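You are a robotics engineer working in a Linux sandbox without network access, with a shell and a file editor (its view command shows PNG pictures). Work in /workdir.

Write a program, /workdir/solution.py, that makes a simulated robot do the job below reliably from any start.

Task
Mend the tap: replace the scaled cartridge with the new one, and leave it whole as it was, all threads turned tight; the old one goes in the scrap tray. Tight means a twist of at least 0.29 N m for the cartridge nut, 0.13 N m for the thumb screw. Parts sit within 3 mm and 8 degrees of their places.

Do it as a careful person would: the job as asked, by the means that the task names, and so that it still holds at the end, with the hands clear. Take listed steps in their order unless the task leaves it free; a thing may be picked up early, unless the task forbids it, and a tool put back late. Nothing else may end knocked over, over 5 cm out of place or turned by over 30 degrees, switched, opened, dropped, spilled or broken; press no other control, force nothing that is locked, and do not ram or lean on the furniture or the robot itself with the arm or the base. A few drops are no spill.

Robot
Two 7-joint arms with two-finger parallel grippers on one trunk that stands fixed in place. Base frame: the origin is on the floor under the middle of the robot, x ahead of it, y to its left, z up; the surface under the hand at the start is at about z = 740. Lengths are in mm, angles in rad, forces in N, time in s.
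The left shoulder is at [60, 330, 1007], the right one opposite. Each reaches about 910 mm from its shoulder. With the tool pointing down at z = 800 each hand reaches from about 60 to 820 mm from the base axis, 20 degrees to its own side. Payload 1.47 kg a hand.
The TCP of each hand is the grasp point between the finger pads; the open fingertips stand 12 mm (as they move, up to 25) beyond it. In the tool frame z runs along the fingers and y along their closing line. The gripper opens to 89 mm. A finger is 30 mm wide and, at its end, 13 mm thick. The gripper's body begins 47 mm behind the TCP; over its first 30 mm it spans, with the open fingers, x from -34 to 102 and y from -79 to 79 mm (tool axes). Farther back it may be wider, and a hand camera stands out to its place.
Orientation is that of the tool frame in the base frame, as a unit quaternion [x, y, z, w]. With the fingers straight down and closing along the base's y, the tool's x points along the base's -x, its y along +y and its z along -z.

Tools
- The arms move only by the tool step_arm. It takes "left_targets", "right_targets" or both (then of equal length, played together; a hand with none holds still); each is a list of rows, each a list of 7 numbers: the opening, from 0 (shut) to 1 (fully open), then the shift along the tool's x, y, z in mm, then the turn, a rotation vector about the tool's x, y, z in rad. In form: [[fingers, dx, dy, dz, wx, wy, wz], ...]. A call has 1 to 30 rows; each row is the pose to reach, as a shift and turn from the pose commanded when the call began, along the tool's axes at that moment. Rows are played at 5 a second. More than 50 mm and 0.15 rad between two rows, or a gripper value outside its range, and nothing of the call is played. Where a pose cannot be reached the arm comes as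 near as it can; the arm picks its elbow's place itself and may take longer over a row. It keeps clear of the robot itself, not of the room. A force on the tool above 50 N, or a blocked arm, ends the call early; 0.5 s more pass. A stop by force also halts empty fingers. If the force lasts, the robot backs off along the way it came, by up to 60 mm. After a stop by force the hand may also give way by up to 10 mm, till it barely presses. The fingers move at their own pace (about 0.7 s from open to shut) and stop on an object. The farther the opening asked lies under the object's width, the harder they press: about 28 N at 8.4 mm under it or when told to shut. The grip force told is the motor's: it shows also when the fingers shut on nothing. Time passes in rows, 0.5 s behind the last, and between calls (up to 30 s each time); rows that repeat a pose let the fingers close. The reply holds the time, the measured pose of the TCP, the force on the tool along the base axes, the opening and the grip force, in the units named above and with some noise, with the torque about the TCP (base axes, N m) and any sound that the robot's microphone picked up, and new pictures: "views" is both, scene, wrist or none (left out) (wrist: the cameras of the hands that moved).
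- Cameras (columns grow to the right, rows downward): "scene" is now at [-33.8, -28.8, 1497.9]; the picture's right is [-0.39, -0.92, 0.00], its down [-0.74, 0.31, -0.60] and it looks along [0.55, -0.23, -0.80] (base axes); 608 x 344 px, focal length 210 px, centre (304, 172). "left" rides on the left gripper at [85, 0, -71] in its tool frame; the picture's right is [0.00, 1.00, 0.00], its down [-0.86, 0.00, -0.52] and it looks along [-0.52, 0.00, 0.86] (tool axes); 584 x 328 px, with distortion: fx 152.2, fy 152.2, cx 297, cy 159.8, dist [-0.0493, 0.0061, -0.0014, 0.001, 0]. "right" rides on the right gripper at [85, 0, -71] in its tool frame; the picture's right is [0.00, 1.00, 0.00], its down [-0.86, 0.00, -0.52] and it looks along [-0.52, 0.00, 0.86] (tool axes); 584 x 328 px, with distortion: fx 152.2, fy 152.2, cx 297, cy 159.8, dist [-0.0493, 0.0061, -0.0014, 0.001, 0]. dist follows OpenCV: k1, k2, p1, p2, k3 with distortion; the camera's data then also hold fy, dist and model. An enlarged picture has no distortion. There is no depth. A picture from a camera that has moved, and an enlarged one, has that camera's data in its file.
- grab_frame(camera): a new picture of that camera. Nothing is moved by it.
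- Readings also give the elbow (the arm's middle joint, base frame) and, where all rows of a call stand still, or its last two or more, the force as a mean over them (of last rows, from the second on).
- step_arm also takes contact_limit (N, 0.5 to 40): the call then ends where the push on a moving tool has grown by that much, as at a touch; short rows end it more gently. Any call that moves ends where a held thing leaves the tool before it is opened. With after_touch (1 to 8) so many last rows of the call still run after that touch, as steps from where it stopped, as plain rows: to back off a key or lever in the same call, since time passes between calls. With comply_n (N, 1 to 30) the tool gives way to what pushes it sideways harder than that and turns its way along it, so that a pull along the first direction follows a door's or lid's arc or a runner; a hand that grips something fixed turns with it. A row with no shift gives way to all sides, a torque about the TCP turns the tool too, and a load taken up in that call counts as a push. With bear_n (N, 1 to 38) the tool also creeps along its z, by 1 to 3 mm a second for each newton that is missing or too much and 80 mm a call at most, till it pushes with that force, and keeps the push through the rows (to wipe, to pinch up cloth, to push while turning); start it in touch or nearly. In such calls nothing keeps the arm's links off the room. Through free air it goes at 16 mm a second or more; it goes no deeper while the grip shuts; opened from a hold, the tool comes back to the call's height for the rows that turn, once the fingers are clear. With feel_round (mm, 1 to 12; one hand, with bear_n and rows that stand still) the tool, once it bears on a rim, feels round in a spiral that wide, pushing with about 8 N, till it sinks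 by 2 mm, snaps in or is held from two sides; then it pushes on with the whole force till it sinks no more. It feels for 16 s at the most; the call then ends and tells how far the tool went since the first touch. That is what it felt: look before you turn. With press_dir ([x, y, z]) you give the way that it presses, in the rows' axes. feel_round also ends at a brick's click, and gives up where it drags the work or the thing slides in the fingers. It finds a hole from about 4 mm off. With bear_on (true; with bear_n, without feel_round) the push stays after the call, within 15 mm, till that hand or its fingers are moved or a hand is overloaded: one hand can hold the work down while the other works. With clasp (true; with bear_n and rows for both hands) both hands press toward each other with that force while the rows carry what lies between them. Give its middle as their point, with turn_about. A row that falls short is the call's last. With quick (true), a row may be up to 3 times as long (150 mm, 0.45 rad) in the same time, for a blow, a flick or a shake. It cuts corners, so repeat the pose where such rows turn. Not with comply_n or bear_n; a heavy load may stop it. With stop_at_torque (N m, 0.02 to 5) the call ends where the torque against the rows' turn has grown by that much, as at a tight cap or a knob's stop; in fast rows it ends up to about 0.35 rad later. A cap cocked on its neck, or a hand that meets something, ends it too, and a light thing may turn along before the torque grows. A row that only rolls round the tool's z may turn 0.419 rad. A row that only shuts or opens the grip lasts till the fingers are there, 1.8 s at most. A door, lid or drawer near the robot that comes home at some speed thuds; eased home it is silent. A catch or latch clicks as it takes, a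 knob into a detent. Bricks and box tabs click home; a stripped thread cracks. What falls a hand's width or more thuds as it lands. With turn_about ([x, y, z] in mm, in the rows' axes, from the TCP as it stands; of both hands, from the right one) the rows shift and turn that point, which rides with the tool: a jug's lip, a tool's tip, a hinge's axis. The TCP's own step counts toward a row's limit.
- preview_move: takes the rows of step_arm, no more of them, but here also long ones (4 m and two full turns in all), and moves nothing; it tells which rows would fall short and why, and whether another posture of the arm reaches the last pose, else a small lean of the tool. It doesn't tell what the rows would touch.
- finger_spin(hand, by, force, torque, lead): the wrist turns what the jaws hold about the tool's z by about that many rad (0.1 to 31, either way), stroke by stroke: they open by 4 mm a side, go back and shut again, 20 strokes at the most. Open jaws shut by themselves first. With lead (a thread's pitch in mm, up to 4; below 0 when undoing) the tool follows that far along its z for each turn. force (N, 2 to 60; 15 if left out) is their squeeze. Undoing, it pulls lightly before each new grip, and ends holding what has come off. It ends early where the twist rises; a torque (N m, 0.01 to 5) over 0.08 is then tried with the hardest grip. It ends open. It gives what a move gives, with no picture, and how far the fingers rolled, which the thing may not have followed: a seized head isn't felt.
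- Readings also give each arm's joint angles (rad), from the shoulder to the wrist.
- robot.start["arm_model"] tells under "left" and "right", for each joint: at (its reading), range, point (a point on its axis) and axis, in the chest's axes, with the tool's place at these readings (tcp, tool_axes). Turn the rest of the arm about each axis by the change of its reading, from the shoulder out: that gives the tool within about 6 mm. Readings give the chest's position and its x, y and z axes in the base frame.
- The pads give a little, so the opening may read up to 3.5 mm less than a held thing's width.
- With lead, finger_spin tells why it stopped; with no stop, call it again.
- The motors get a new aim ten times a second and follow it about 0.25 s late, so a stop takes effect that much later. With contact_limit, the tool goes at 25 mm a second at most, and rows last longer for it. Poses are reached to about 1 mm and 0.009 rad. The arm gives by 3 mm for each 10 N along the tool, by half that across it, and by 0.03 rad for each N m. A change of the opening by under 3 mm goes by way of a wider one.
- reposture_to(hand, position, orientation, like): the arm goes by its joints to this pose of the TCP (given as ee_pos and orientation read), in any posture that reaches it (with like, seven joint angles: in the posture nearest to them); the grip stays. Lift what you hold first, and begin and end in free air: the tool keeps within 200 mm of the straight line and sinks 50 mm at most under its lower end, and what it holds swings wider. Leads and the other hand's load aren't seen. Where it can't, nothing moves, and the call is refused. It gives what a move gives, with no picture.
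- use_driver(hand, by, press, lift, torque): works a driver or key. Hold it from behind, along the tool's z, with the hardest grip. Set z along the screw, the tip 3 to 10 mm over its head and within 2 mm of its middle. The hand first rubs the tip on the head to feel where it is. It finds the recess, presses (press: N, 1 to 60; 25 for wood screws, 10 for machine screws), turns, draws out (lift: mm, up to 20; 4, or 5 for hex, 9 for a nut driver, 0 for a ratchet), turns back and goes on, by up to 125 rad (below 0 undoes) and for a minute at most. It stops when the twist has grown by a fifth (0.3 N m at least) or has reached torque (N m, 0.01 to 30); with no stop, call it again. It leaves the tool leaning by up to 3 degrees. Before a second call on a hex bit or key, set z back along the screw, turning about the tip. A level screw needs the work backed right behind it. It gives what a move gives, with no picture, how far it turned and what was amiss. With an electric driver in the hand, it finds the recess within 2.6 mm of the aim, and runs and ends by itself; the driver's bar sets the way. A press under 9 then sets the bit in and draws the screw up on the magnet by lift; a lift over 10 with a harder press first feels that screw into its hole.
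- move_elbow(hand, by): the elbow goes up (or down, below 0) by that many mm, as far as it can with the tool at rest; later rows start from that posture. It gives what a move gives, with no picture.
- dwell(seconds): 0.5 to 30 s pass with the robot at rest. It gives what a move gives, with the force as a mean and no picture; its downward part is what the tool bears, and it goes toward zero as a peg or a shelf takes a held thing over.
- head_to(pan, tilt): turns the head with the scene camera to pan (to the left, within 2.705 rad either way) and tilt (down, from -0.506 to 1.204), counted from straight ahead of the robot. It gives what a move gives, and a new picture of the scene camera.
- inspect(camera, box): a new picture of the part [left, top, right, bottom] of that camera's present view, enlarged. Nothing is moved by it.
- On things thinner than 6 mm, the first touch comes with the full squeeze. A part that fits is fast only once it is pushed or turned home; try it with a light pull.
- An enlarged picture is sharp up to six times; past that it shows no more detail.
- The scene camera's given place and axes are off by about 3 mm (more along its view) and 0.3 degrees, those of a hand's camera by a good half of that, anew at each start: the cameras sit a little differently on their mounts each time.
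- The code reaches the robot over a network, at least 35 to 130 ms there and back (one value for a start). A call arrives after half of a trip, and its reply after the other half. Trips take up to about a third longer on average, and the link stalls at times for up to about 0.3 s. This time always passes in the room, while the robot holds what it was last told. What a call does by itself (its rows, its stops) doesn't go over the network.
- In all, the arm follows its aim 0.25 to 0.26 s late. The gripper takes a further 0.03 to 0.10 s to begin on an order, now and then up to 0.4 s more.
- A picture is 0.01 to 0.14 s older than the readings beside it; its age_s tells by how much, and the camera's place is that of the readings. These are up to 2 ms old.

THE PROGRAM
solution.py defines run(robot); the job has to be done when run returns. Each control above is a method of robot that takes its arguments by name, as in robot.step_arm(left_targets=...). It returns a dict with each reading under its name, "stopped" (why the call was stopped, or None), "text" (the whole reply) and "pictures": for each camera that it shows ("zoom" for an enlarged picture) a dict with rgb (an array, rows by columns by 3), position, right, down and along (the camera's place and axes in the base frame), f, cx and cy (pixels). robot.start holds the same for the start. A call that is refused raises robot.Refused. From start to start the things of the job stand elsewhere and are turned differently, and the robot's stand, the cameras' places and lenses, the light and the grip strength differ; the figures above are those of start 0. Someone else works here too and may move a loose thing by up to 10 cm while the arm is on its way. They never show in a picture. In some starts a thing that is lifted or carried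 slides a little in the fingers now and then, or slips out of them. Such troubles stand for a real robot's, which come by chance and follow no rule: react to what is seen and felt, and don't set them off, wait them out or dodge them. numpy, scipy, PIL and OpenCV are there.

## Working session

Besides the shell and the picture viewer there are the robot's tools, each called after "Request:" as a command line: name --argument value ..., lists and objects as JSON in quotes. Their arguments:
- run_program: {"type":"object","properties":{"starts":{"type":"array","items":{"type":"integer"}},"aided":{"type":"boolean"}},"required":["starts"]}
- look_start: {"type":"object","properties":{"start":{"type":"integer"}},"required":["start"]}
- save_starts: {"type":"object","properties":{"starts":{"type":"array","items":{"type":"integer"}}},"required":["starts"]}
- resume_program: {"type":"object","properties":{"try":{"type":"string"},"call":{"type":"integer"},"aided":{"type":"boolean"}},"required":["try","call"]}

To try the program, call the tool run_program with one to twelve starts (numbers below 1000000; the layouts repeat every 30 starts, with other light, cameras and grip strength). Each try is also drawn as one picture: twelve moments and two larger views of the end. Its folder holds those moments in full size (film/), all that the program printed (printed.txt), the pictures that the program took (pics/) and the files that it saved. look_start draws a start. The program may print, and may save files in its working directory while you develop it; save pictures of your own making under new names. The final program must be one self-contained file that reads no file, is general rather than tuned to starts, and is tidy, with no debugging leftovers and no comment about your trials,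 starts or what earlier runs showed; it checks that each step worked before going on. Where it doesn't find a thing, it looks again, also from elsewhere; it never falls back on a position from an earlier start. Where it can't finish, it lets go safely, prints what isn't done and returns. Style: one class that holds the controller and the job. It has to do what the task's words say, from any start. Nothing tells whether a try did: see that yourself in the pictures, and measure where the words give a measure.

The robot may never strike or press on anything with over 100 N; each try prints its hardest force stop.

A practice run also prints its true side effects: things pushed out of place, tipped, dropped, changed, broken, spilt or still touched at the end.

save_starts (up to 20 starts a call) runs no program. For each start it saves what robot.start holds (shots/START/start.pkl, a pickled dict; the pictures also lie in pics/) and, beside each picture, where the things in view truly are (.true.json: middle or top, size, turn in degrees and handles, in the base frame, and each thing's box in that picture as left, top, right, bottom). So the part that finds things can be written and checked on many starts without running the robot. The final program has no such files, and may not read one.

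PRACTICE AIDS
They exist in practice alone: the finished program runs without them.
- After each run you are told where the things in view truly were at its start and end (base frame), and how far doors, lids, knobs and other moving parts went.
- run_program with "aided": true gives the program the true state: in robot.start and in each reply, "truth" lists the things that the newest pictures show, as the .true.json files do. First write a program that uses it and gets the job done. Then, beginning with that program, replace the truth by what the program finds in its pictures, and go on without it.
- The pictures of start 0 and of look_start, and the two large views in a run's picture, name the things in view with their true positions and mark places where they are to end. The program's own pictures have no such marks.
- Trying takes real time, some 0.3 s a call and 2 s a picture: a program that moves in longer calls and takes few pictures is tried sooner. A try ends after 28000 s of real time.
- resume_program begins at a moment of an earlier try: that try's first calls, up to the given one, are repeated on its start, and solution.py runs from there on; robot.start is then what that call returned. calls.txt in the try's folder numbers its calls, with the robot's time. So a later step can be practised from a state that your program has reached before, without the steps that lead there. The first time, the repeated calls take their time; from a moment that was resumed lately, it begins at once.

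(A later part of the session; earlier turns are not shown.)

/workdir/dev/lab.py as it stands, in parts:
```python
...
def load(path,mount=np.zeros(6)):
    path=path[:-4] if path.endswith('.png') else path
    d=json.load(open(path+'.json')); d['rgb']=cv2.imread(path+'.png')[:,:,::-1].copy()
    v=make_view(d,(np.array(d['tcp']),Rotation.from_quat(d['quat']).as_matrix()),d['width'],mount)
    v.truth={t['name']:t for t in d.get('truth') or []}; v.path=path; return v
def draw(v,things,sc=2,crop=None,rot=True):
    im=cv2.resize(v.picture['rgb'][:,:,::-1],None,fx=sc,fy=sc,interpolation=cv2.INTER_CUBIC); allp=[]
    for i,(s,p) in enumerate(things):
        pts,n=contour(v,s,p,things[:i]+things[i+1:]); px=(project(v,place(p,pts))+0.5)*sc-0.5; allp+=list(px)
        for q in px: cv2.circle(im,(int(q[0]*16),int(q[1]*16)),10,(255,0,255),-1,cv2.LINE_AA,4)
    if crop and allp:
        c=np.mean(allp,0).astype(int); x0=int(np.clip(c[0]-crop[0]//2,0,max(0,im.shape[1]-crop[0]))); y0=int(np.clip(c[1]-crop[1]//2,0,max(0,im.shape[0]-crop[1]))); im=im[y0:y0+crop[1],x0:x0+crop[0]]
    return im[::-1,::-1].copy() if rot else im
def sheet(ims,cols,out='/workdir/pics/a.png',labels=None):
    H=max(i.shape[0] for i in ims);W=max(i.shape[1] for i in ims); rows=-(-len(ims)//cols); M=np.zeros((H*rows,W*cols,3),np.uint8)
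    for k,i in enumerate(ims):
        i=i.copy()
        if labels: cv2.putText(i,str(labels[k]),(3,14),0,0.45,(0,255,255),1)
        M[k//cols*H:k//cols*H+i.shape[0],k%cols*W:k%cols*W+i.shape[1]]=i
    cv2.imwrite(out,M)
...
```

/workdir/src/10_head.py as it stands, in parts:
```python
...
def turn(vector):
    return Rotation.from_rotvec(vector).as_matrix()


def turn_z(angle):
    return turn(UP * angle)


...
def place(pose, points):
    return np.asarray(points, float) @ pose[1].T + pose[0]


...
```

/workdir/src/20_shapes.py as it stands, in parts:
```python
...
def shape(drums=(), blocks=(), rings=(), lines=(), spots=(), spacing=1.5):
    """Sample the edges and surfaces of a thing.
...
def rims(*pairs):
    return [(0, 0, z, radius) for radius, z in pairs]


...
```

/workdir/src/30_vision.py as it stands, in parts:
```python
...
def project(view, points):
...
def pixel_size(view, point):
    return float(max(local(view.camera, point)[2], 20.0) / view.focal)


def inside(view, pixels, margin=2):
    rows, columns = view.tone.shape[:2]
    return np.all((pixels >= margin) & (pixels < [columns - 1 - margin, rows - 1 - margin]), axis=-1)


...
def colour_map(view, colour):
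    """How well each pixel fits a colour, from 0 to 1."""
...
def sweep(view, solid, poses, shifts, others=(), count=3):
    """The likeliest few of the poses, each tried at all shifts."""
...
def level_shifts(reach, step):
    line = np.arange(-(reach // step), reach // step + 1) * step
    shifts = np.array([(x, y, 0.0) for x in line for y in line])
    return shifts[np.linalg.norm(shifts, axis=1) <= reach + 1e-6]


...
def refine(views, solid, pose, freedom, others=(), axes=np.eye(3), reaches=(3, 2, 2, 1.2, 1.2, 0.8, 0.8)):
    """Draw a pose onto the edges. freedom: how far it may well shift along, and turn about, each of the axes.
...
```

View /workdir/start0/pics/000_scene.png

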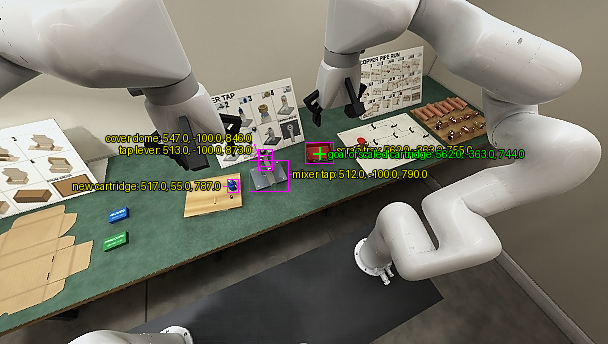

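```bash
cd /workdir && cat dev/mont.py && python3 dev/mont.py pics/a.png 3 1 r:runs/015_start{1,2,3,4,5,7,9,11,17,19,20,24}/v001_survey.png && python3 -c "
import json
d=json.load(open('runs/015_start17/v001_survey.json')); print({k:v for k,v in d.items() if k!='truth'}); print(d['truth'])
d=json.load(open('runs/015_start17/v000_survey.json')); print({k:v for k,v in d.items() if k!='truth'})
import cv2; print(cv2.imread('runs/015_start17/v001_survey.png').shape)"
```

```text
import sys,cv2,numpy as np,os
# usage: mont.py out cols scale files...  (prefix r: rotates by 180)
out,cols,sc=sys.argv[1],int(sys.argv[2]),float(sys.argv[3]); ims=[]
for f in sys.argv[4:]:
    rot=f.startswith('r:'); f=f[2:] if rot else f
    im=cv2.imread(f)
    if rot: im=im[::-1,::-1]
    im=cv2.resize(im,None,fx=sc,fy=sc,interpolation=cv2.INTER_CUBIC if sc>=1 else cv2.INTER_AREA)
    cv2.putText(im,os.path.basename(f)[:-4],(3,14),0,0.45,(0,255,255),1); ims.append(im)
H=max(i.shape[0] for i in ims);W=max(i.shape[1] for i in ims)
rows=-(-len(ims)//cols); M=np.zeros((H*rows,W*cols,3),np.uint8)
for k,i in enumerate(ims): M[k//cols*H:k//cols*H+i.shape[0],k%cols*W:k%cols*W+i.shape[1]]=i
cv2.imwrite(out,M)
{'position': [274.2, 59.3, 1221.3], 'right': [0.0005, 1.0, 0.0], 'down': [0.8553, -0.0004, 0.518], 'along': [0.518, -0.0002, -0.8553], 'f': 277.3, 'cx': 293.2, 'cy': 213.9, 'age_s': 0.084, 'hand': 'left', 'tcp': [360.0, 59.6, 1151.1], 'quat': [0.0, 1.0, 0.001, 0.0], 'width': 88.8}
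[{'name': 'new cartridge', 'centre': [432.0, 132.0, 756.0], 'size': [34.0, 37.0, 66.0], 'yaw': 12.0, 'tilt': 90, 'foot_top_z': [732.0, 781.0]}, {'name': 'tap lever', 'centre': [513.0, 50.0, 873.0], 'size': [39.0, 107.0, 17.0], 'yaw': -90.0, 'tilt': 0, 'foot_top_z': [865.0, 882.0]}, {'name': 'cover dome', 'centre': [547.0, 50.0, 846.0], 'size': [50.0, 50.0, 36.0], 'yaw': -90.0, 'tilt': 0, 'foot_top_z': [828.0, 864.0]}, {'name': 'thumb screw', 'centre': [547.0, 50.0, 881.0], 'size': [22.0, 22.0, 25.0], 'yaw': -90.0, 'tilt': 0, 'foot_top_z': [869.0, 894.0]}, {'name': 'scrap', 'top': [559.0, -152.0, 744.0], 'size': [114.0, 94.0], 'yaw': -75.0}, {'name': 'mixer tap', 'centre': [512.0, 50.0, 790.0], 'size': [140.0, 160.0, 101.0], 'yaw': -90.0, 'tilt': 0, 'foot_top_z': [740.0, 841.0]}]
{'position': [274.2, 59.1, 1221.3], 'right': [0.0004, 1.0, 0.0007], 'down': [0.8554, -0.0008, 0.5179], 'along': [0.5179, 0.0003, -0.8554], 'f': 152.2, 'cx': 297.0, 'cy': 159.8, 'fy': 152.2, 'dist': [-0.0493, 0.0061, -0.0014, 0.001, 0.0], 'model': 'radial', 'age_s': 0.084, 'hand': 'left', 'tcp': [360.0, 59.6, 1151.1], 'quat': [0.0, 1.0, 0.001, 0.0], 'width': 88.8}
(327, 584, 3)
```

View /workdir/pics/a.png

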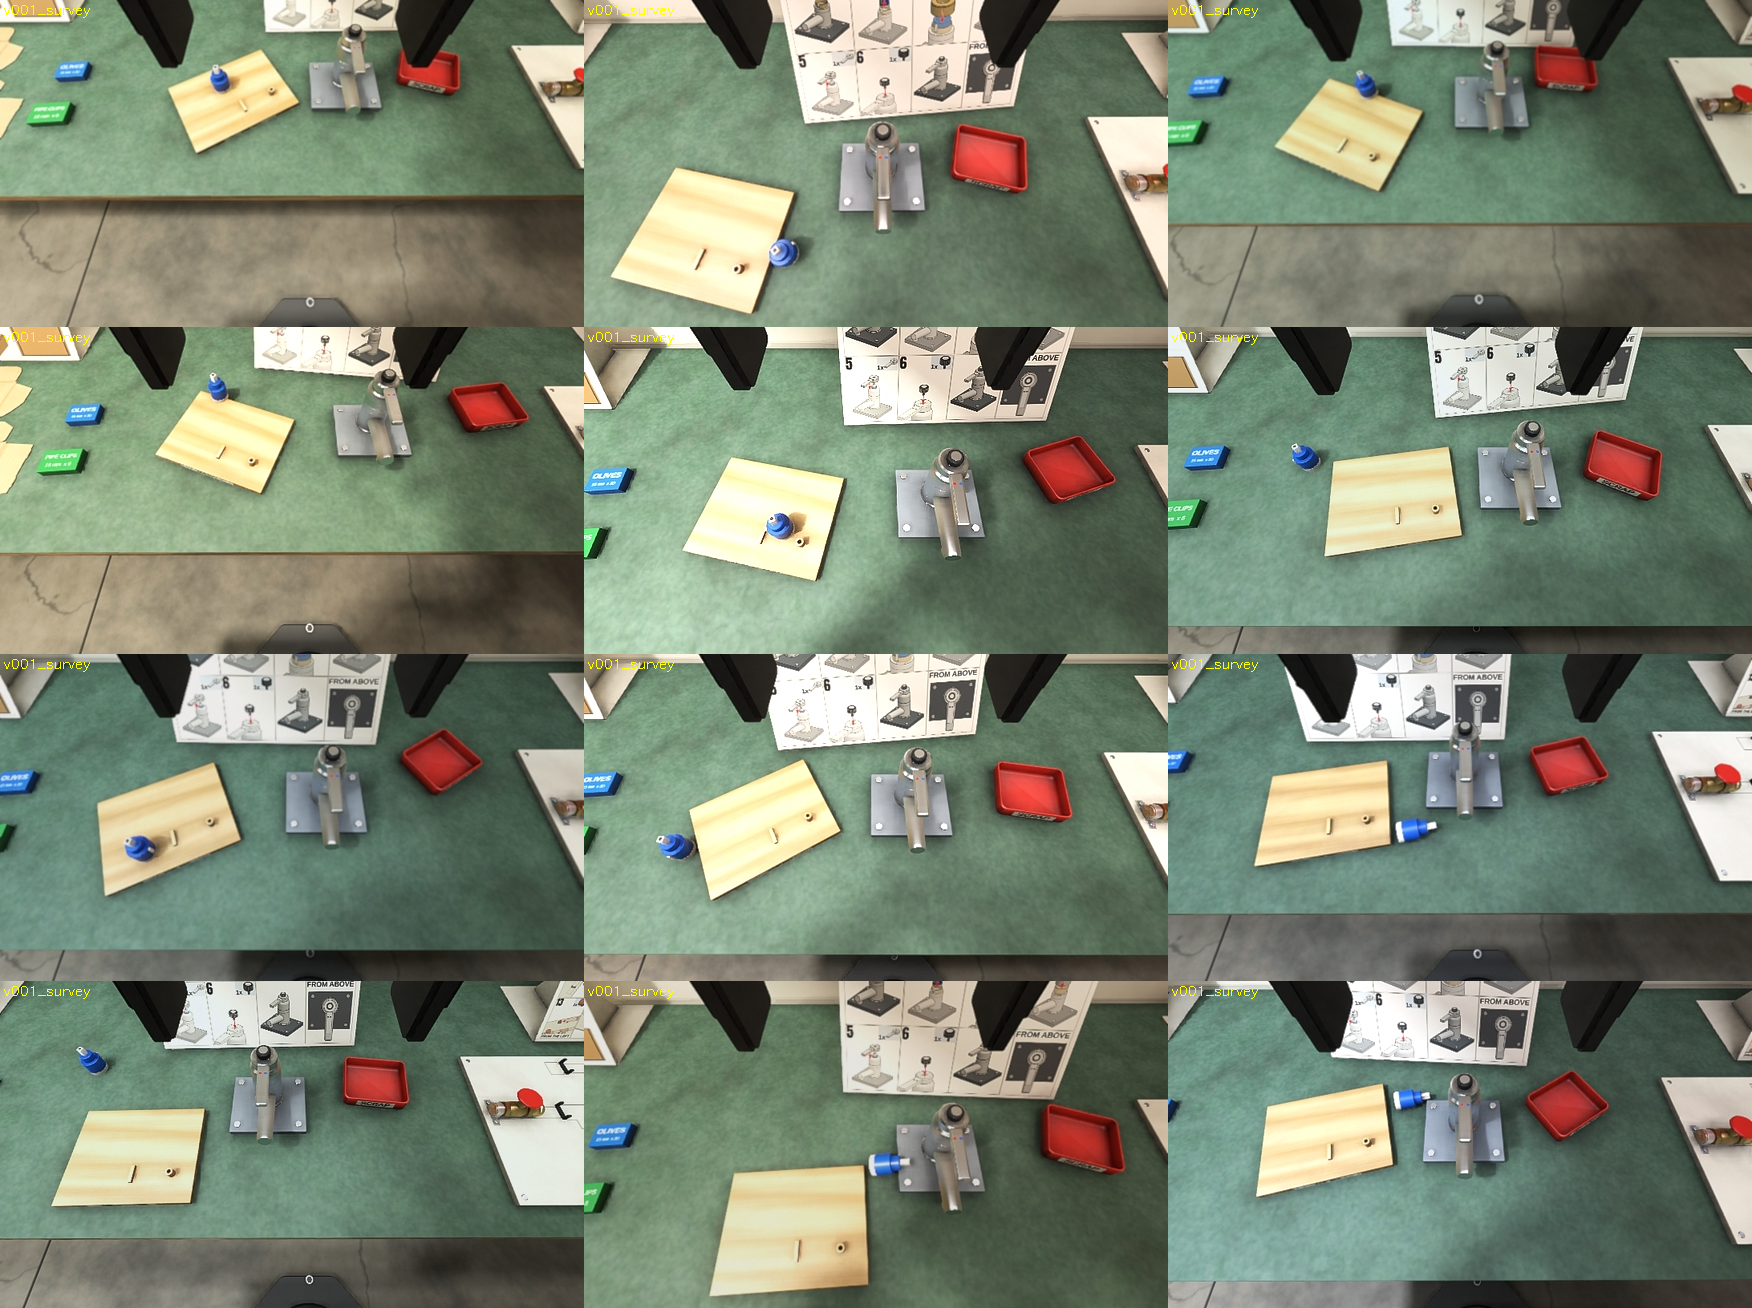

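```bash
cd /workdir && python3 dev/mont.py pics/a.png 3 1 r:runs/014_start0/v0{01,02,03,04,05,06,07,08,09,10,11,12}_*.png
```

```text
[ WARN:0@0.017] global loadsave.cpp:275 findDecoder imread_('runs/014_start0/v001_*.png'): can't open/read file: check file path/integrity
Traceback (most recent call last):
  File "/workdir/dev/mont.py", line 7, in <module>
    if rot: im=im[::-1,::-1]
               ~~^^^^^^^^^^^
TypeError: 'NoneType' object is not subscriptable
```

View /workdir/pics/a.png

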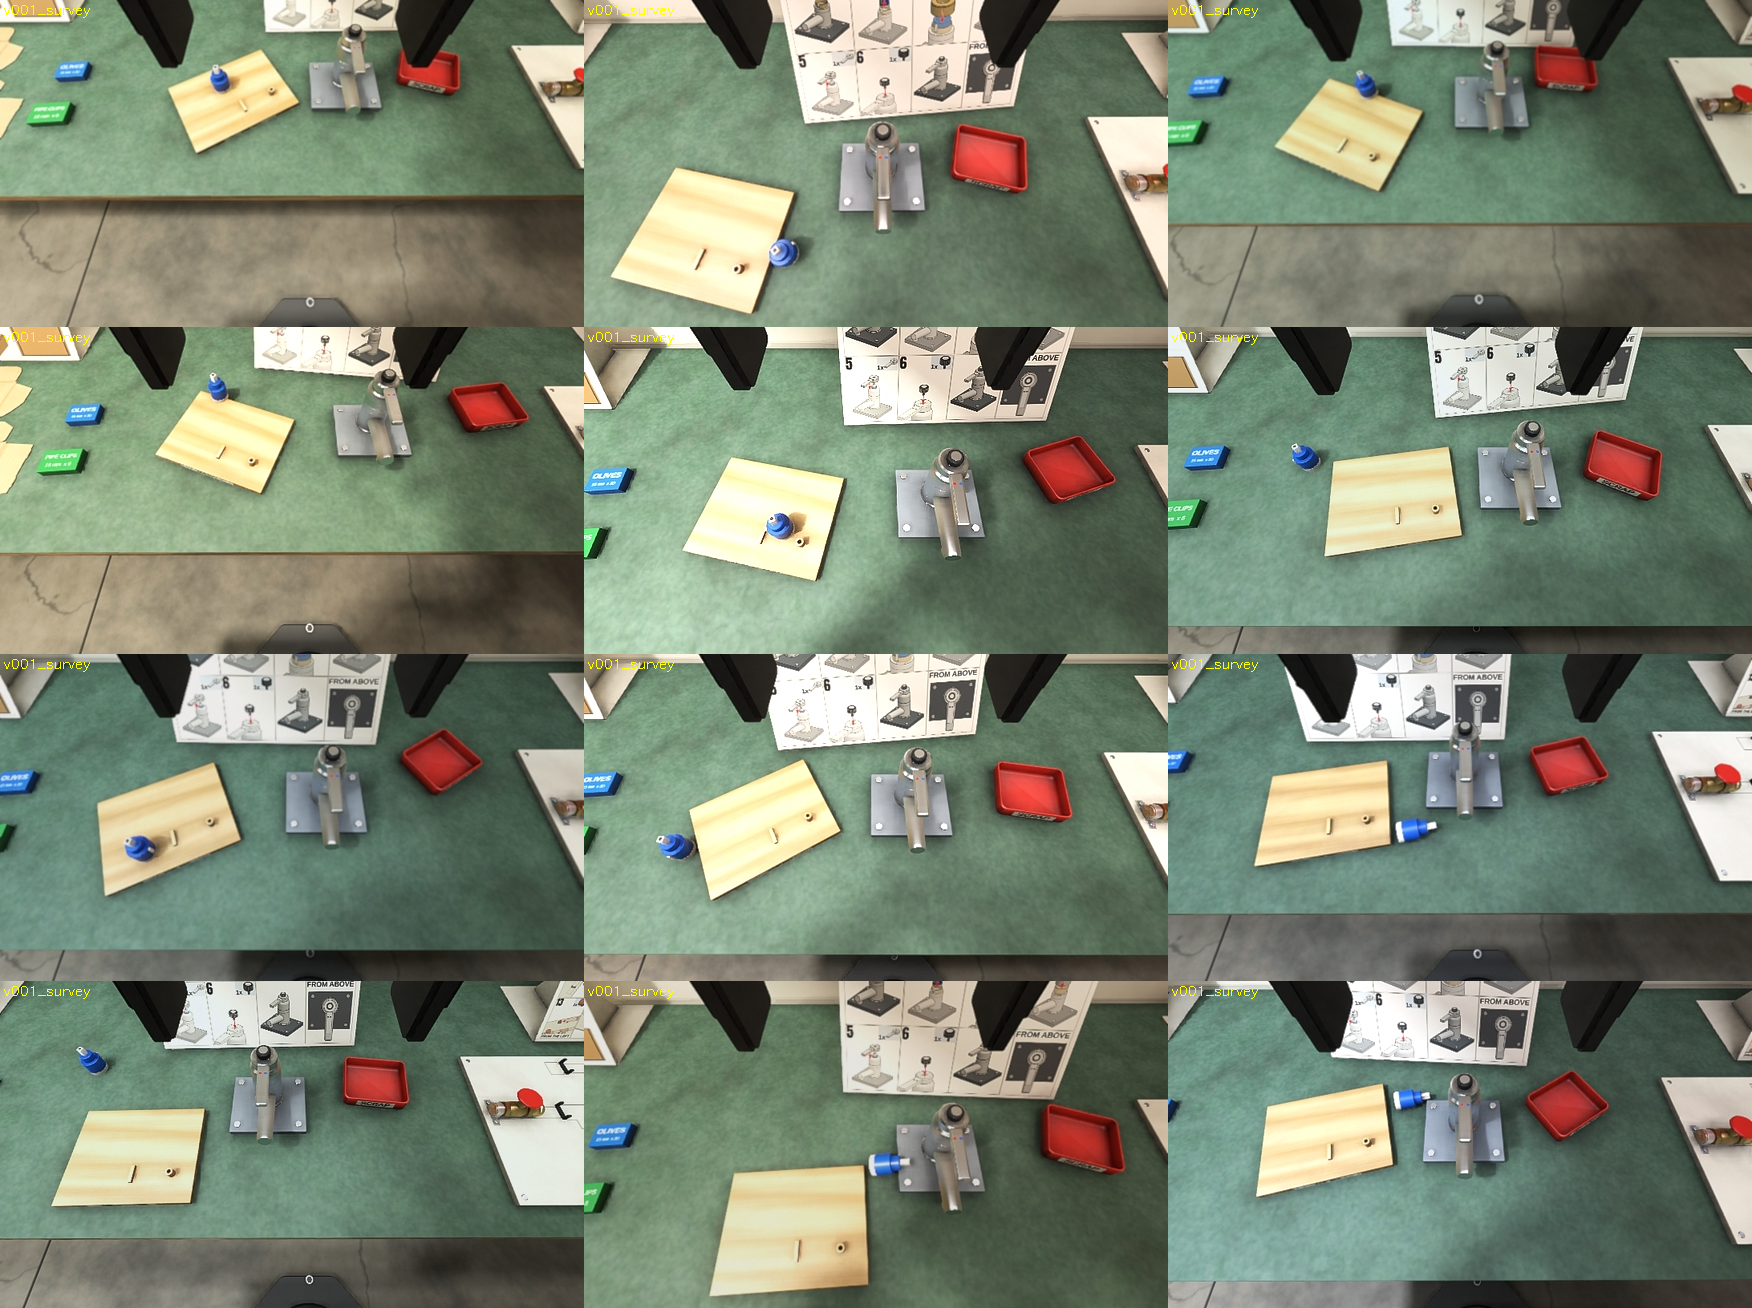

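```bash
cd /workdir && cat > dev/mont.py <<'E'
import sys,cv2,numpy as np,os,glob
# usage: mont.py out cols scale files...  (prefix r: rotates by 180)
out,cols,sc=sys.argv[1],int(sys.argv[2]),float(sys.argv[3]); ims=[]
for a in sys.argv[4:]:
  rot=a.startswith('r:'); a=a[2:] if rot else a
  for f in sorted(glob.glob(a)):
    im=cv2.imread(f)
    if rot: im=im[::-1,::-1]
    im=cv2.resize(im,None,fx=sc,fy=sc,interpolation=cv2.INTER_CUBIC if sc>=1 else cv2.INTER_AREA)
    cv2.putText(im,os.path.basename(f)[:-4],(3,14),0,0.45,(0,255,255),1); ims.append(im)
H=max(i.shape[0] for i in ims);W=max(i.shape[1] for i in ims)
rows=-(-len(ims)//cols); M=np.zeros((H*rows,W*cols,3),np.uint8)
for k,i in enumerate(ims): M[k//cols*H:k//cols*H+i.shape[0],k%cols*W:k%cols*W+i.shape[1]]=i
cv2.imwrite(out,M)
E
python3 dev/mont.py pics/a.png 3 1 r:runs/014_start0/v0{01,02,04,05,06,07,08,09,10,11,12,13,14,16,19,21,22,23}_*.png
```

```text
(no output)
```

View /workdir/pics/a.png

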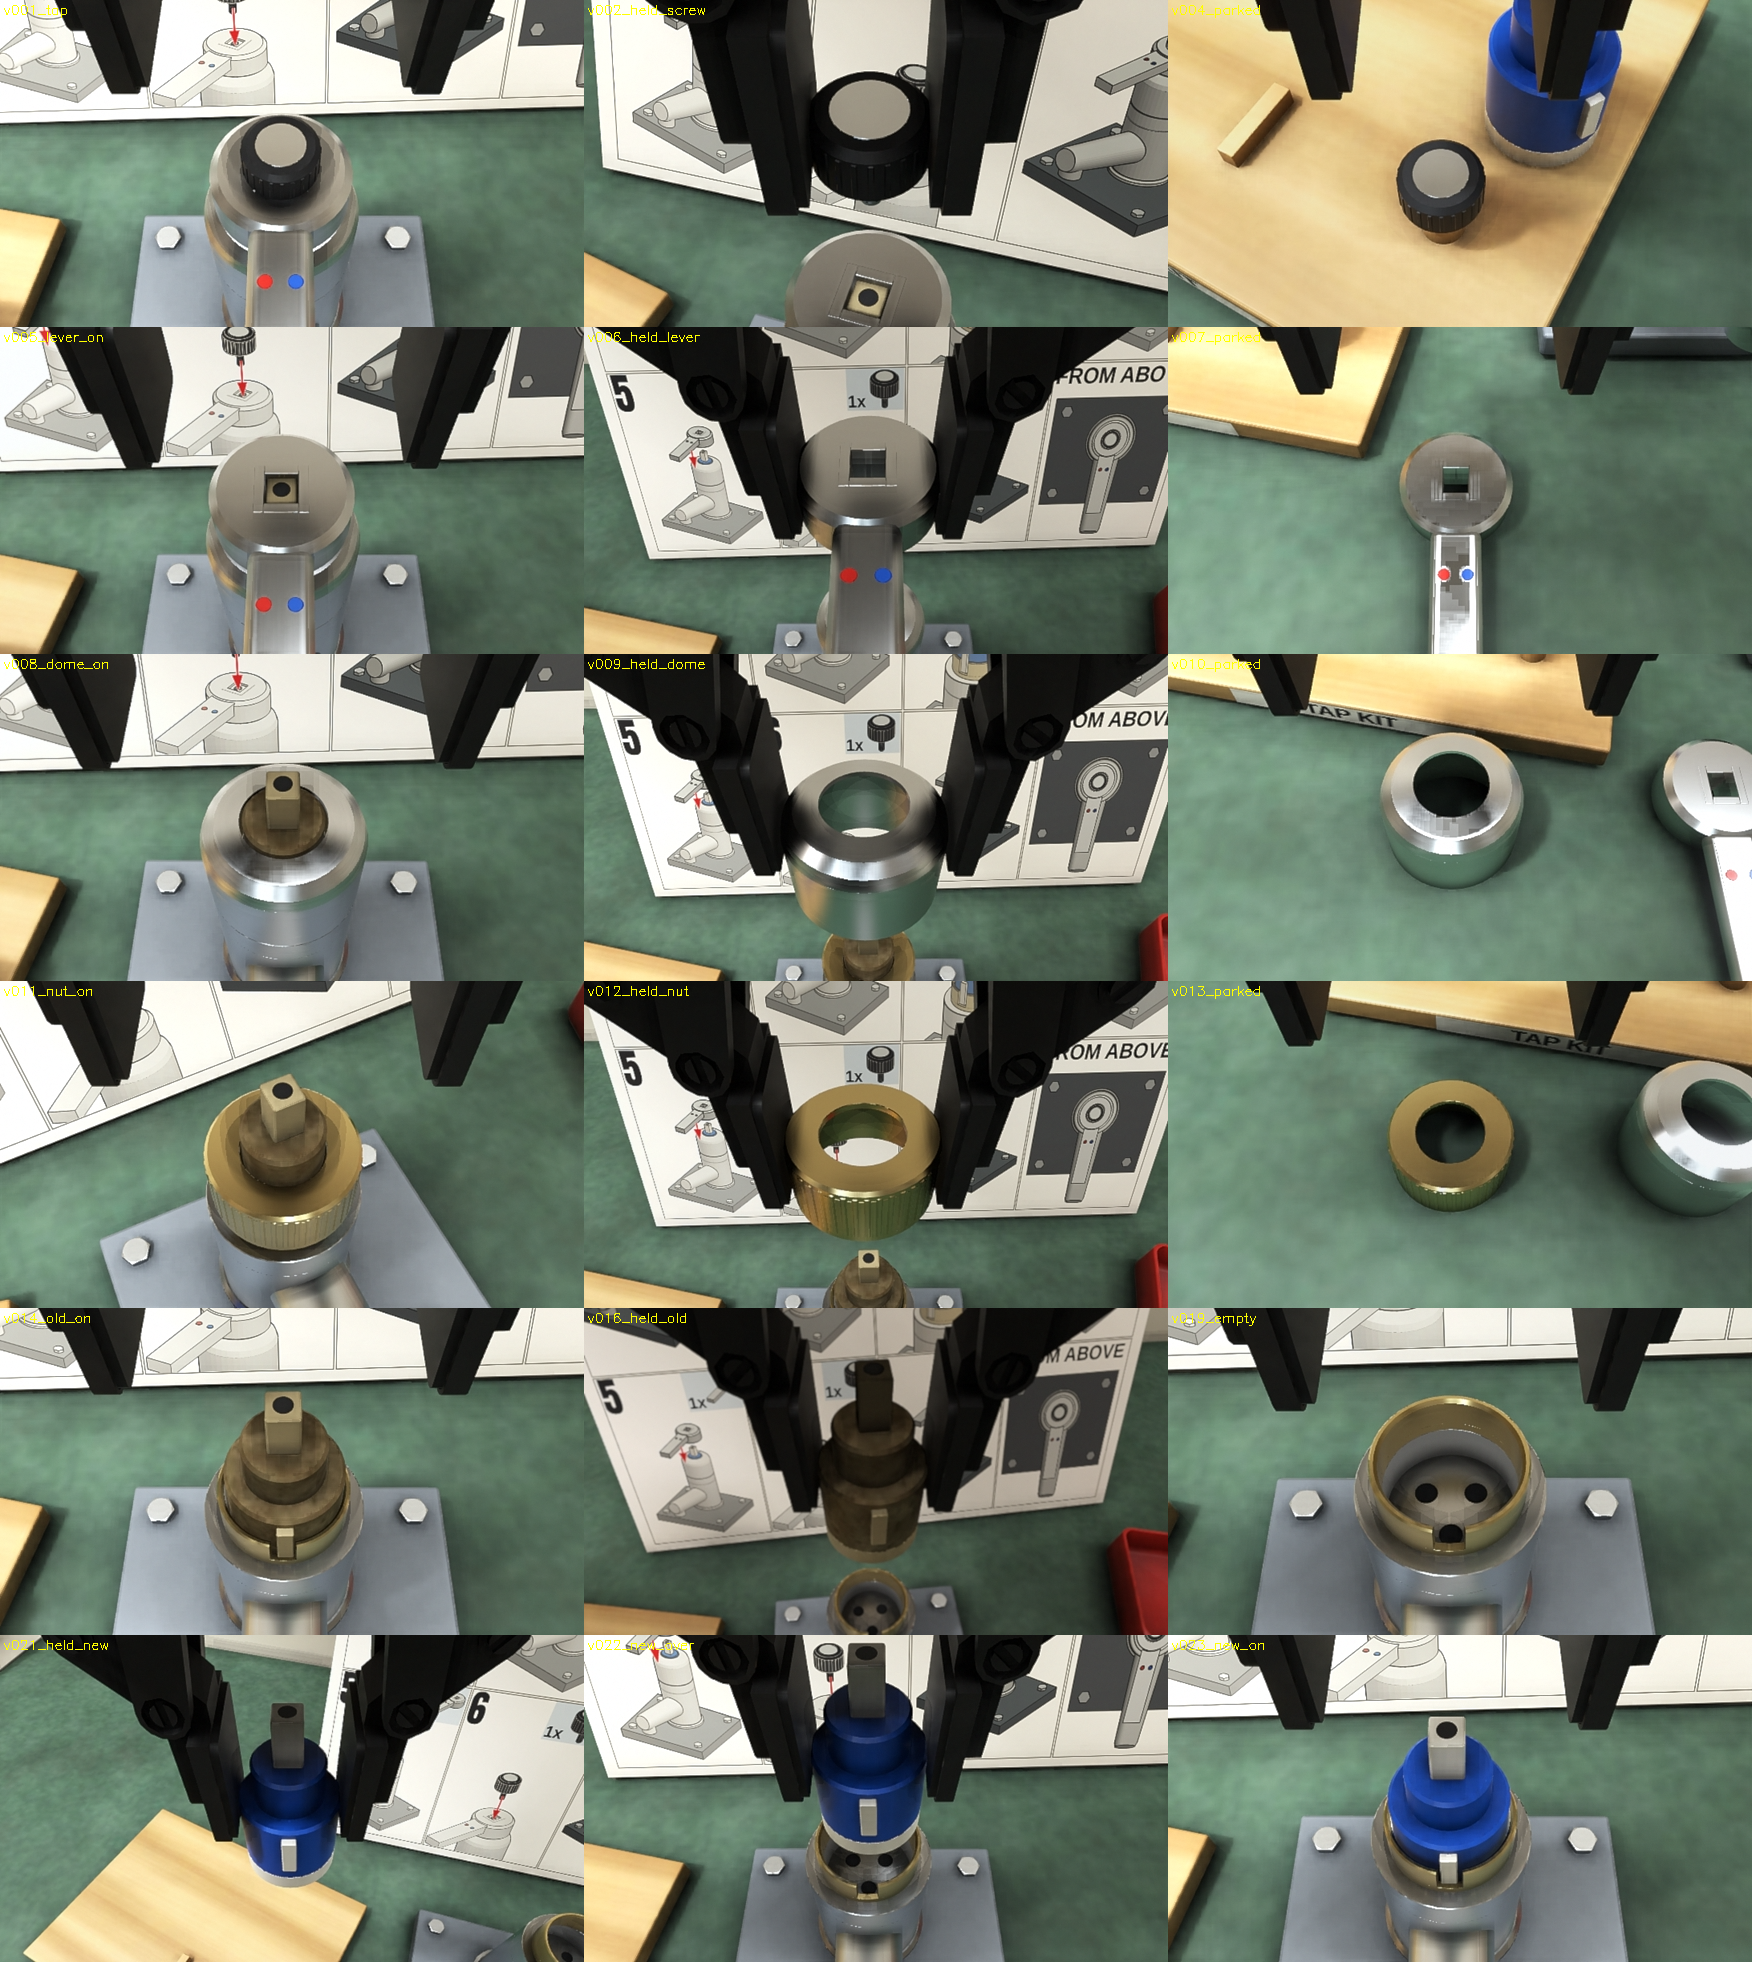

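```bash
cd /workdir && cat > dev/cal0.py <<'E'
exec(open('/workdir/dev/lab.py').read())
from scipy.optimize import least_squares
import pickle
Rt=turn_z(PI)
def blob(v,P,mask,rad):
    n,lab,st,c=cv2.connectedComponentsWithStats(mask.astype(np.uint8)); q=project(v,P); ps=pixel_size(v,P)
    best=None
    for i in range(1,n):
        a=st[i,4]*ps*ps
        if 0.4*PI*rad**2<a<1.5*PI*rad**2 and np.linalg.norm(c[i]-q)*ps<8 and inside(v,c[i][None],rad/ps+2)[0]:
            if best is None or np.linalg.norm(c[i]-q)<np.linalg.norm(best-q): best=c[i]
    return best
obs=[]; starts=[1,2,3,4,5,7,9,11,17,19,20,24]
for k,s in enumerate(starts):
    for i in range(2,7):
        v=load(f'runs/015_start{s}/v00{i}_tap'); c=v.truth['thumb screw']['centre']; T=(np.array([c[0],c[1],740.]),Rt)
        ring=shape(rings=rims((7.5,154.)),spacing=0.7)
        p=sweep(v,ring,[T],level_shifts(6,0.5),count=1)[0]; p,sc=refine([v],ring,p,[3,3,0,0,0,0],reaches=(1,1,0.7))
        obs.append((k,v,T,0,project(v,place(p,[0,0,154.]))))
        for j,(col,y) in enumerate((('red',-4),('blue',4))):
            b=blob(v,place(T,[34,y,141.]),colour_map(v,col)>0.4,2)
            if b is not None: obs.append((k,v,T,1+j,b))
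def res(x):
    P=[[x[3],0,154.],[x[0],-x[1],x[2]],[x[0],x[1],x[2]]]; M=x[4:].reshape(-1,6); r=[]
    for k,v,T,j,px in obs:
        m=M[k]; pic=v.picture; ax=np.array([pic['right'],pic['down'],pic['along']]).T
        v.camera=(np.array(pic['position'])+v.tool[1]@m[:3],turn(v.tool[1]@m[3:])@ax)
        r+=list((project(v,place(T,P[j]))-px)/0.7)
    return np.r_[r,(M/[1.7,1.7,1.7,.003,.003,.003]).ravel()]
o=least_squares(res,np.r_[34,4,141,0,np.zeros(6*len(starts))],loss='soft_l1',x_scale=np.r_[1,1,1,1,[1,1,1,.002,.002,.002]*len(starts)])
print(o.x[:4],len(obs),np.std(o.fun[:2*len(obs)])*0.7); M=o.x[4:].reshape(-1,6); print(M*[1,1,1,1000,1000,1000])
pickle.dump(dict(zip(starts,M)),open('dev/mounts.pkl','wb'))
E
python3 dev/cal0.py
```

```text
[ 33.97   4.02 140.58   0.09] 152 1.3730306659508569
[[  0.08   1.68  -1.05   1.36  -0.75  -3.31]
 [ -1.83  -0.28   1.38   0.01  -1.44 -12.07]
 [  4.14   2.68  -1.93  -2.89  -0.77   5.85]
 [  2.6   -1.25  -0.58  -0.82  -2.13  -5.36]
 [ -0.72  -0.58   3.11   3.17  -0.71   0.54]
 [ -0.68  -0.92   0.29   0.97  -0.47  15.37]
 [  3.01   1.92  -2.32  -0.82   0.81  12.86]
 [ -2.21   3.31   1.97  -1.53  -1.01  12.5 ]
 [ -1.98   0.6    1.27  -3.49   0.13   7.81]
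 [  4.09  -1.27  -1.39   0.86  -0.9   -8.93]
 [ -0.44  -0.73  -1.02  -0.    -2.38   3.5 ]
 [ -2.49   0.38  -0.89  -0.83  -0.76  16.87]]
```

```bash
cd /workdir && python3 - <<'E'
s=open('dev/cal0.py').read()
s=s.replace("M=x[4:].reshape(-1,6); r=[]","X=x[4:].reshape(-1,10); M=X[:,:6]; r=[]")
s=s.replace("place(T,P[j])","place((T[0]+[X[k,7],X[k,8],0],turn_z(PI+X[k,6])),P[j])")
s=s.replace("(M/[1.7,1.7,1.7,.003,.003,.003]).ravel()","(X/[1.7,1.7,1.7,.003,.003,.003,.05,1,1,1]).ravel()")
s=s.replace("np.zeros(6*len","np.zeros(10*len").replace(".002,.002,.002]",".002,.002,.002,.01,1,1,1]").replace("M=o.x[4:].reshape(-1,6); print(M*[1,1,1,1000,1000,1000])","X=o.x[4:].reshape(-1,10); M=X[:,:6]; print(X*[1,1,1,1000,1000,1000,1000,1,1,1])")
s+="\nfor (k,v,T,j,px),r in list(zip(obs,o.fun[:2*len(obs)].reshape(-1,2)*0.7))[:26]: print(v.path,j,r,pixel_size(v,place(T,[0,0,150])))"
open('dev/cal0.py','w').write(s)
E
python3 dev/cal0.py
```

```text
[ 33.82   4.01 140.66  -0.04] 152 0.7155655682304728
[[-0.24  1.98 -0.59  1.56 -0.88 -0.45  6.69 -0.01  0.4  -0.  ]
 [-1.81  0.66  1.38 -0.78 -1.62 -0.13  4.24 -0.18  0.65 -0.  ]
 [ 1.53  2.36  0.93 -1.29  1.   -0.41  3.97  0.94 -0.14  0.  ]
 [ 0.16 -0.64  2.52 -0.95 -1.07  0.13 -0.48  0.89  0.32  0.  ]
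 [ 0.27 -0.53  1.56  3.73 -0.49  0.16 11.56 -0.59  0.39  0.  ]
 [-0.14 -1.93 -0.13  3.59 -1.94  0.16 -7.41 -0.38 -0.87 -0.  ]
 [ 1.66  0.87 -0.82  0.26  1.57 -0.29 -9.66  0.39 -0.93 -0.  ]
 [-1.41  2.24  1.48 -0.42 -3.21 -0.23 -1.97 -0.47 -0.67  0.  ]
 [-0.92  0.31 -0.4  -0.99  0.19 -0.13  2.29 -0.61 -0.43  0.  ]
 [ 2.23 -0.48  0.63 -0.19  0.91  0.12  1.75  0.58  0.52 -0.  ]
 [ 1.17 -0.84 -3.51  1.1  -2.18  0.23 11.35 -0.85  0.27  0.  ]
 [-4.02 -0.9   0.86 -0.01  0.57  0.19 13.44  0.46 -0.21  0.  ]]
runs/015_start1/v002_tap 0 [-0.17  0.12] 0.40212044956275206
runs/015_start1/v002_tap 1 [0.34 0.  ] 0.40212044956275206
runs/015_start1/v002_tap 2 [0.17 0.23] 0.40212044956275206
runs/015_start1/v003_tap 0 [-0.45 -0.38] 0.27407591957638644
runs/015_start1/v003_tap 1 [ 0.14 -0.18] 0.27407591957638644
runs/015_start1/v003_tap 2 [-0.36 -0.14] 0.27407591957638644
runs/015_start1/v004_tap 0 [0.36 1.2 ] 0.2730841101192184
runs/015_start1/v005_tap 0 [ 0.91 -0.5 ] 0.2728477959063201
runs/015_start1/v005_tap 1 [-0.42 -0.01] 0.2728477959063201
runs/015_start1/v005_tap 2 [-0.75 -0.24] 0.2728477959063201
runs/015_start1/v006_tap 0 [ 0.46 -0.84] 0.2730360063531704
runs/015_start1/v006_tap 1 [-0.19  0.73] 0.2730360063531704
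runs/015_start1/v006_tap 2 [0.05 0.99] 0.2730360063531704
runs/015_start2/v002_tap 0 [0.37 0.11] 0.39255162475474575
runs/015_start2/v002_tap 1 [-0.28 -0.06] 0.39255162475474575
runs/015_start2/v002_tap 2 [-0.51 -0.13] 0.39255162475474575
runs/015_start2/v003_tap 0 [-1.04 -0.06] 0.2679088081433948
runs/015_start2/v003_tap 1 [-0.1   0.09] 0.2679088081433948
runs/015_start2/v003_tap 2 [-0.26  0.04] 0.2679088081433948
runs/015_start2/v004_tap 0 [0.34 0.98] 0.26742263947496553
runs/015_start2/v005_tap 0 [ 1.42 -0.17] 0.2673808963568181
runs/015_start2/v005_tap 1 [-0.38  0.64] 0.2673808963568181
runs/015_start2/v005_tap 2 [-0.26  0.67] 0.2673808963568181
runs/015_start2/v006_tap 0 [-0.18 -1.08] 0.2703813833609979
runs/015_start2/v006_tap 1 [ 0.84 -0.28] 0.2703813833609979
runs/015_start2/v006_tap 2 [ 0.66 -0.48] 0.2703813833609979
```

```bash
cd /workdir && cat > dev/cal1.py <<'E'
exec(open('/workdir/dev/cal0.py').read().split('obs=[]')[0])
T=(np.array([547,-100,740.]),Rt); obs=[]; D='runs/014_start0/'
for f in ('v001_tap','v036_done'):
    v=load(D+f); ring=shape(rings=rims((7.5,154.)),spacing=0.7)
    p=sweep(v,ring,[T],level_shifts(6,0.5),count=1)[0]; p,sc=refine([v],ring,p,[3,3,0,0,0,0],reaches=(1,1,0.7))
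    obs.append((v,[0,0,154.],project(v,place(p,[0,0,154.]))))
v=load(D+'v001_tap')
for col,y in (('red',-4),('blue',4)): obs.append((v,[33.9,y,140.6],blob(v,place(T,[34,y,141.]),colour_map(v,col)>0.4,2)))
for f in ('v008_dome_on','v011_nut_on','v014_old_on','v023_new_on','v027_nut_done','v030_dome_done'):
    v=load(D+f); b=blob(v,place(T,[0,0,141.]),(v.picture['rgb'].max(2)<60),2.5); print(f,b)
    if b is not None: obs.append((v,[0,0,141.],b))
for f in ('v018_empty','v019_empty'):
    v=load(D+f); ring=shape(rings=rims((17.5,101.),(19.5,101.)),spacing=0.7)
    p=sweep(v,ring,[T],level_shifts(6,0.5),count=1)[0]; p,sc=refine([v],ring,p,[3,3,0,0,0,0],reaches=(1,1,0.7)); print(f,p[0],sc)
    obs.append((v,[0,0,101.],project(v,place(p,[0,0,101.]))))
def res(m):
    r=[]
    for v,P,px in obs:
        pic=v.picture; ax=np.array([pic['right'],pic['down'],pic['along']]).T
        v.camera=(np.array(pic['position'])+v.tool[1]@m[:3],turn(v.tool[1]@m[3:6])@ax)
        r+=list((project(v,place(T,P)+[m[6],m[7],0])-px)/0.7)
    return np.r_[r,m/[1.7,1.7,1.7,.003,.003,.003,.4,.4]]
o=least_squares(res,np.zeros(8),loss='soft_l1',x_scale=[1,1,1,.002,.002,.002,1,1]); print(o.x*[1,1,1,1e3,1e3,1e3,1,1],o.fun*0.7)
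M=pickle.load(open('dev/mounts.pkl','rb')); M[0]=o.x[:6]; pickle.dump(M,open('dev/mounts.pkl','wb'))
E
python3 dev/cal1.py
cat > dev/hough.py <<'E'
exec(open('/workdir/dev/lab.py').read())
import pickle; M=pickle.load(open('dev/mounts.pkl','rb')); Rt=turn_z(PI); D='runs/014_start0/'
def over(v,pose,rings=(),lines=(),sc=3,crop=(640,760)):
    im=cv2.resize(v.picture['rgb'][:,:,::-1],None,fx=sc,fy=sc,interpolation=cv2.INTER_CUBIC)
    s=shape(rings=rings,lines=lines,spacing=1.5); px=(project(v,place(pose,s.points))+0.5)*sc-0.5
    for q in px: cv2.circle(im,(int(q[0]*16),int(q[1]*16)),10,(255,0,255),-1,cv2.LINE_AA,4)
    c=px.mean(0).astype(int); x0=int(np.clip(c[0]-crop[0]//2,0,im.shape[1]-crop[0])); y0=int(np.clip(c[1]-crop[1]//2,0,im.shape[0]-crop[1]))
    return im[y0:y0+crop[1],x0:x0+crop[0]][::-1,::-1]
E
cat > dev/t1.py <<'E'
exec(open('/workdir/dev/hough.py').read())
S=SHAPES; ims=[]
for f,n,z in [('v001_tap','screw',869),('v001_tap','lever',865),('v030_dome_done','dome',828),('v027_nut_done','nut',832),('v023_new_on','new',815),('v022_new_over','new',None)]:
    v=load(D+f,M[0]); pose=(np.array([547,-100,z or 0.]),Rt)
    if z is None: pose=(np.array(v.truth['new cartridge']['centre'])-[0,0,33.],Rt)
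    ims.append(draw(v,[(S[n],pose)],sc=3,crop=(600,760)))
sheet(ims,3)
E
python3 dev/t1.py
```

```text
v008_dome_on [300.47 196.72]
v011_nut_on [300.88 216.65]
v014_old_on [300.37 229.41]
v023_new_on [304.68 231.35]
v027_nut_done [299.81 217.47]
v030_dome_done [301.36 198.29]
v018_empty [ 548.44 -101.98  740.  ] 0.36167125343537143
v019_empty [545.15 -97.99 740.  ] 0.3486951456827202
[ 0.56 -1.46 -2.93  2.76 -0.05  0.56 -0.01 -0.11] [-1.76  1.44  0.42 -1.79  0.02 -0.18  0.08 -0.07 -0.65 -0.06  0.19  0.42  0.99 -1.01 -1.5  -2.2   2.13  0.16  1.05  0.55 -0.13  0.   -1.22  1.9   0.23 -0.6  -1.21  0.64
 -0.01  0.13 -0.02 -0.19]
```

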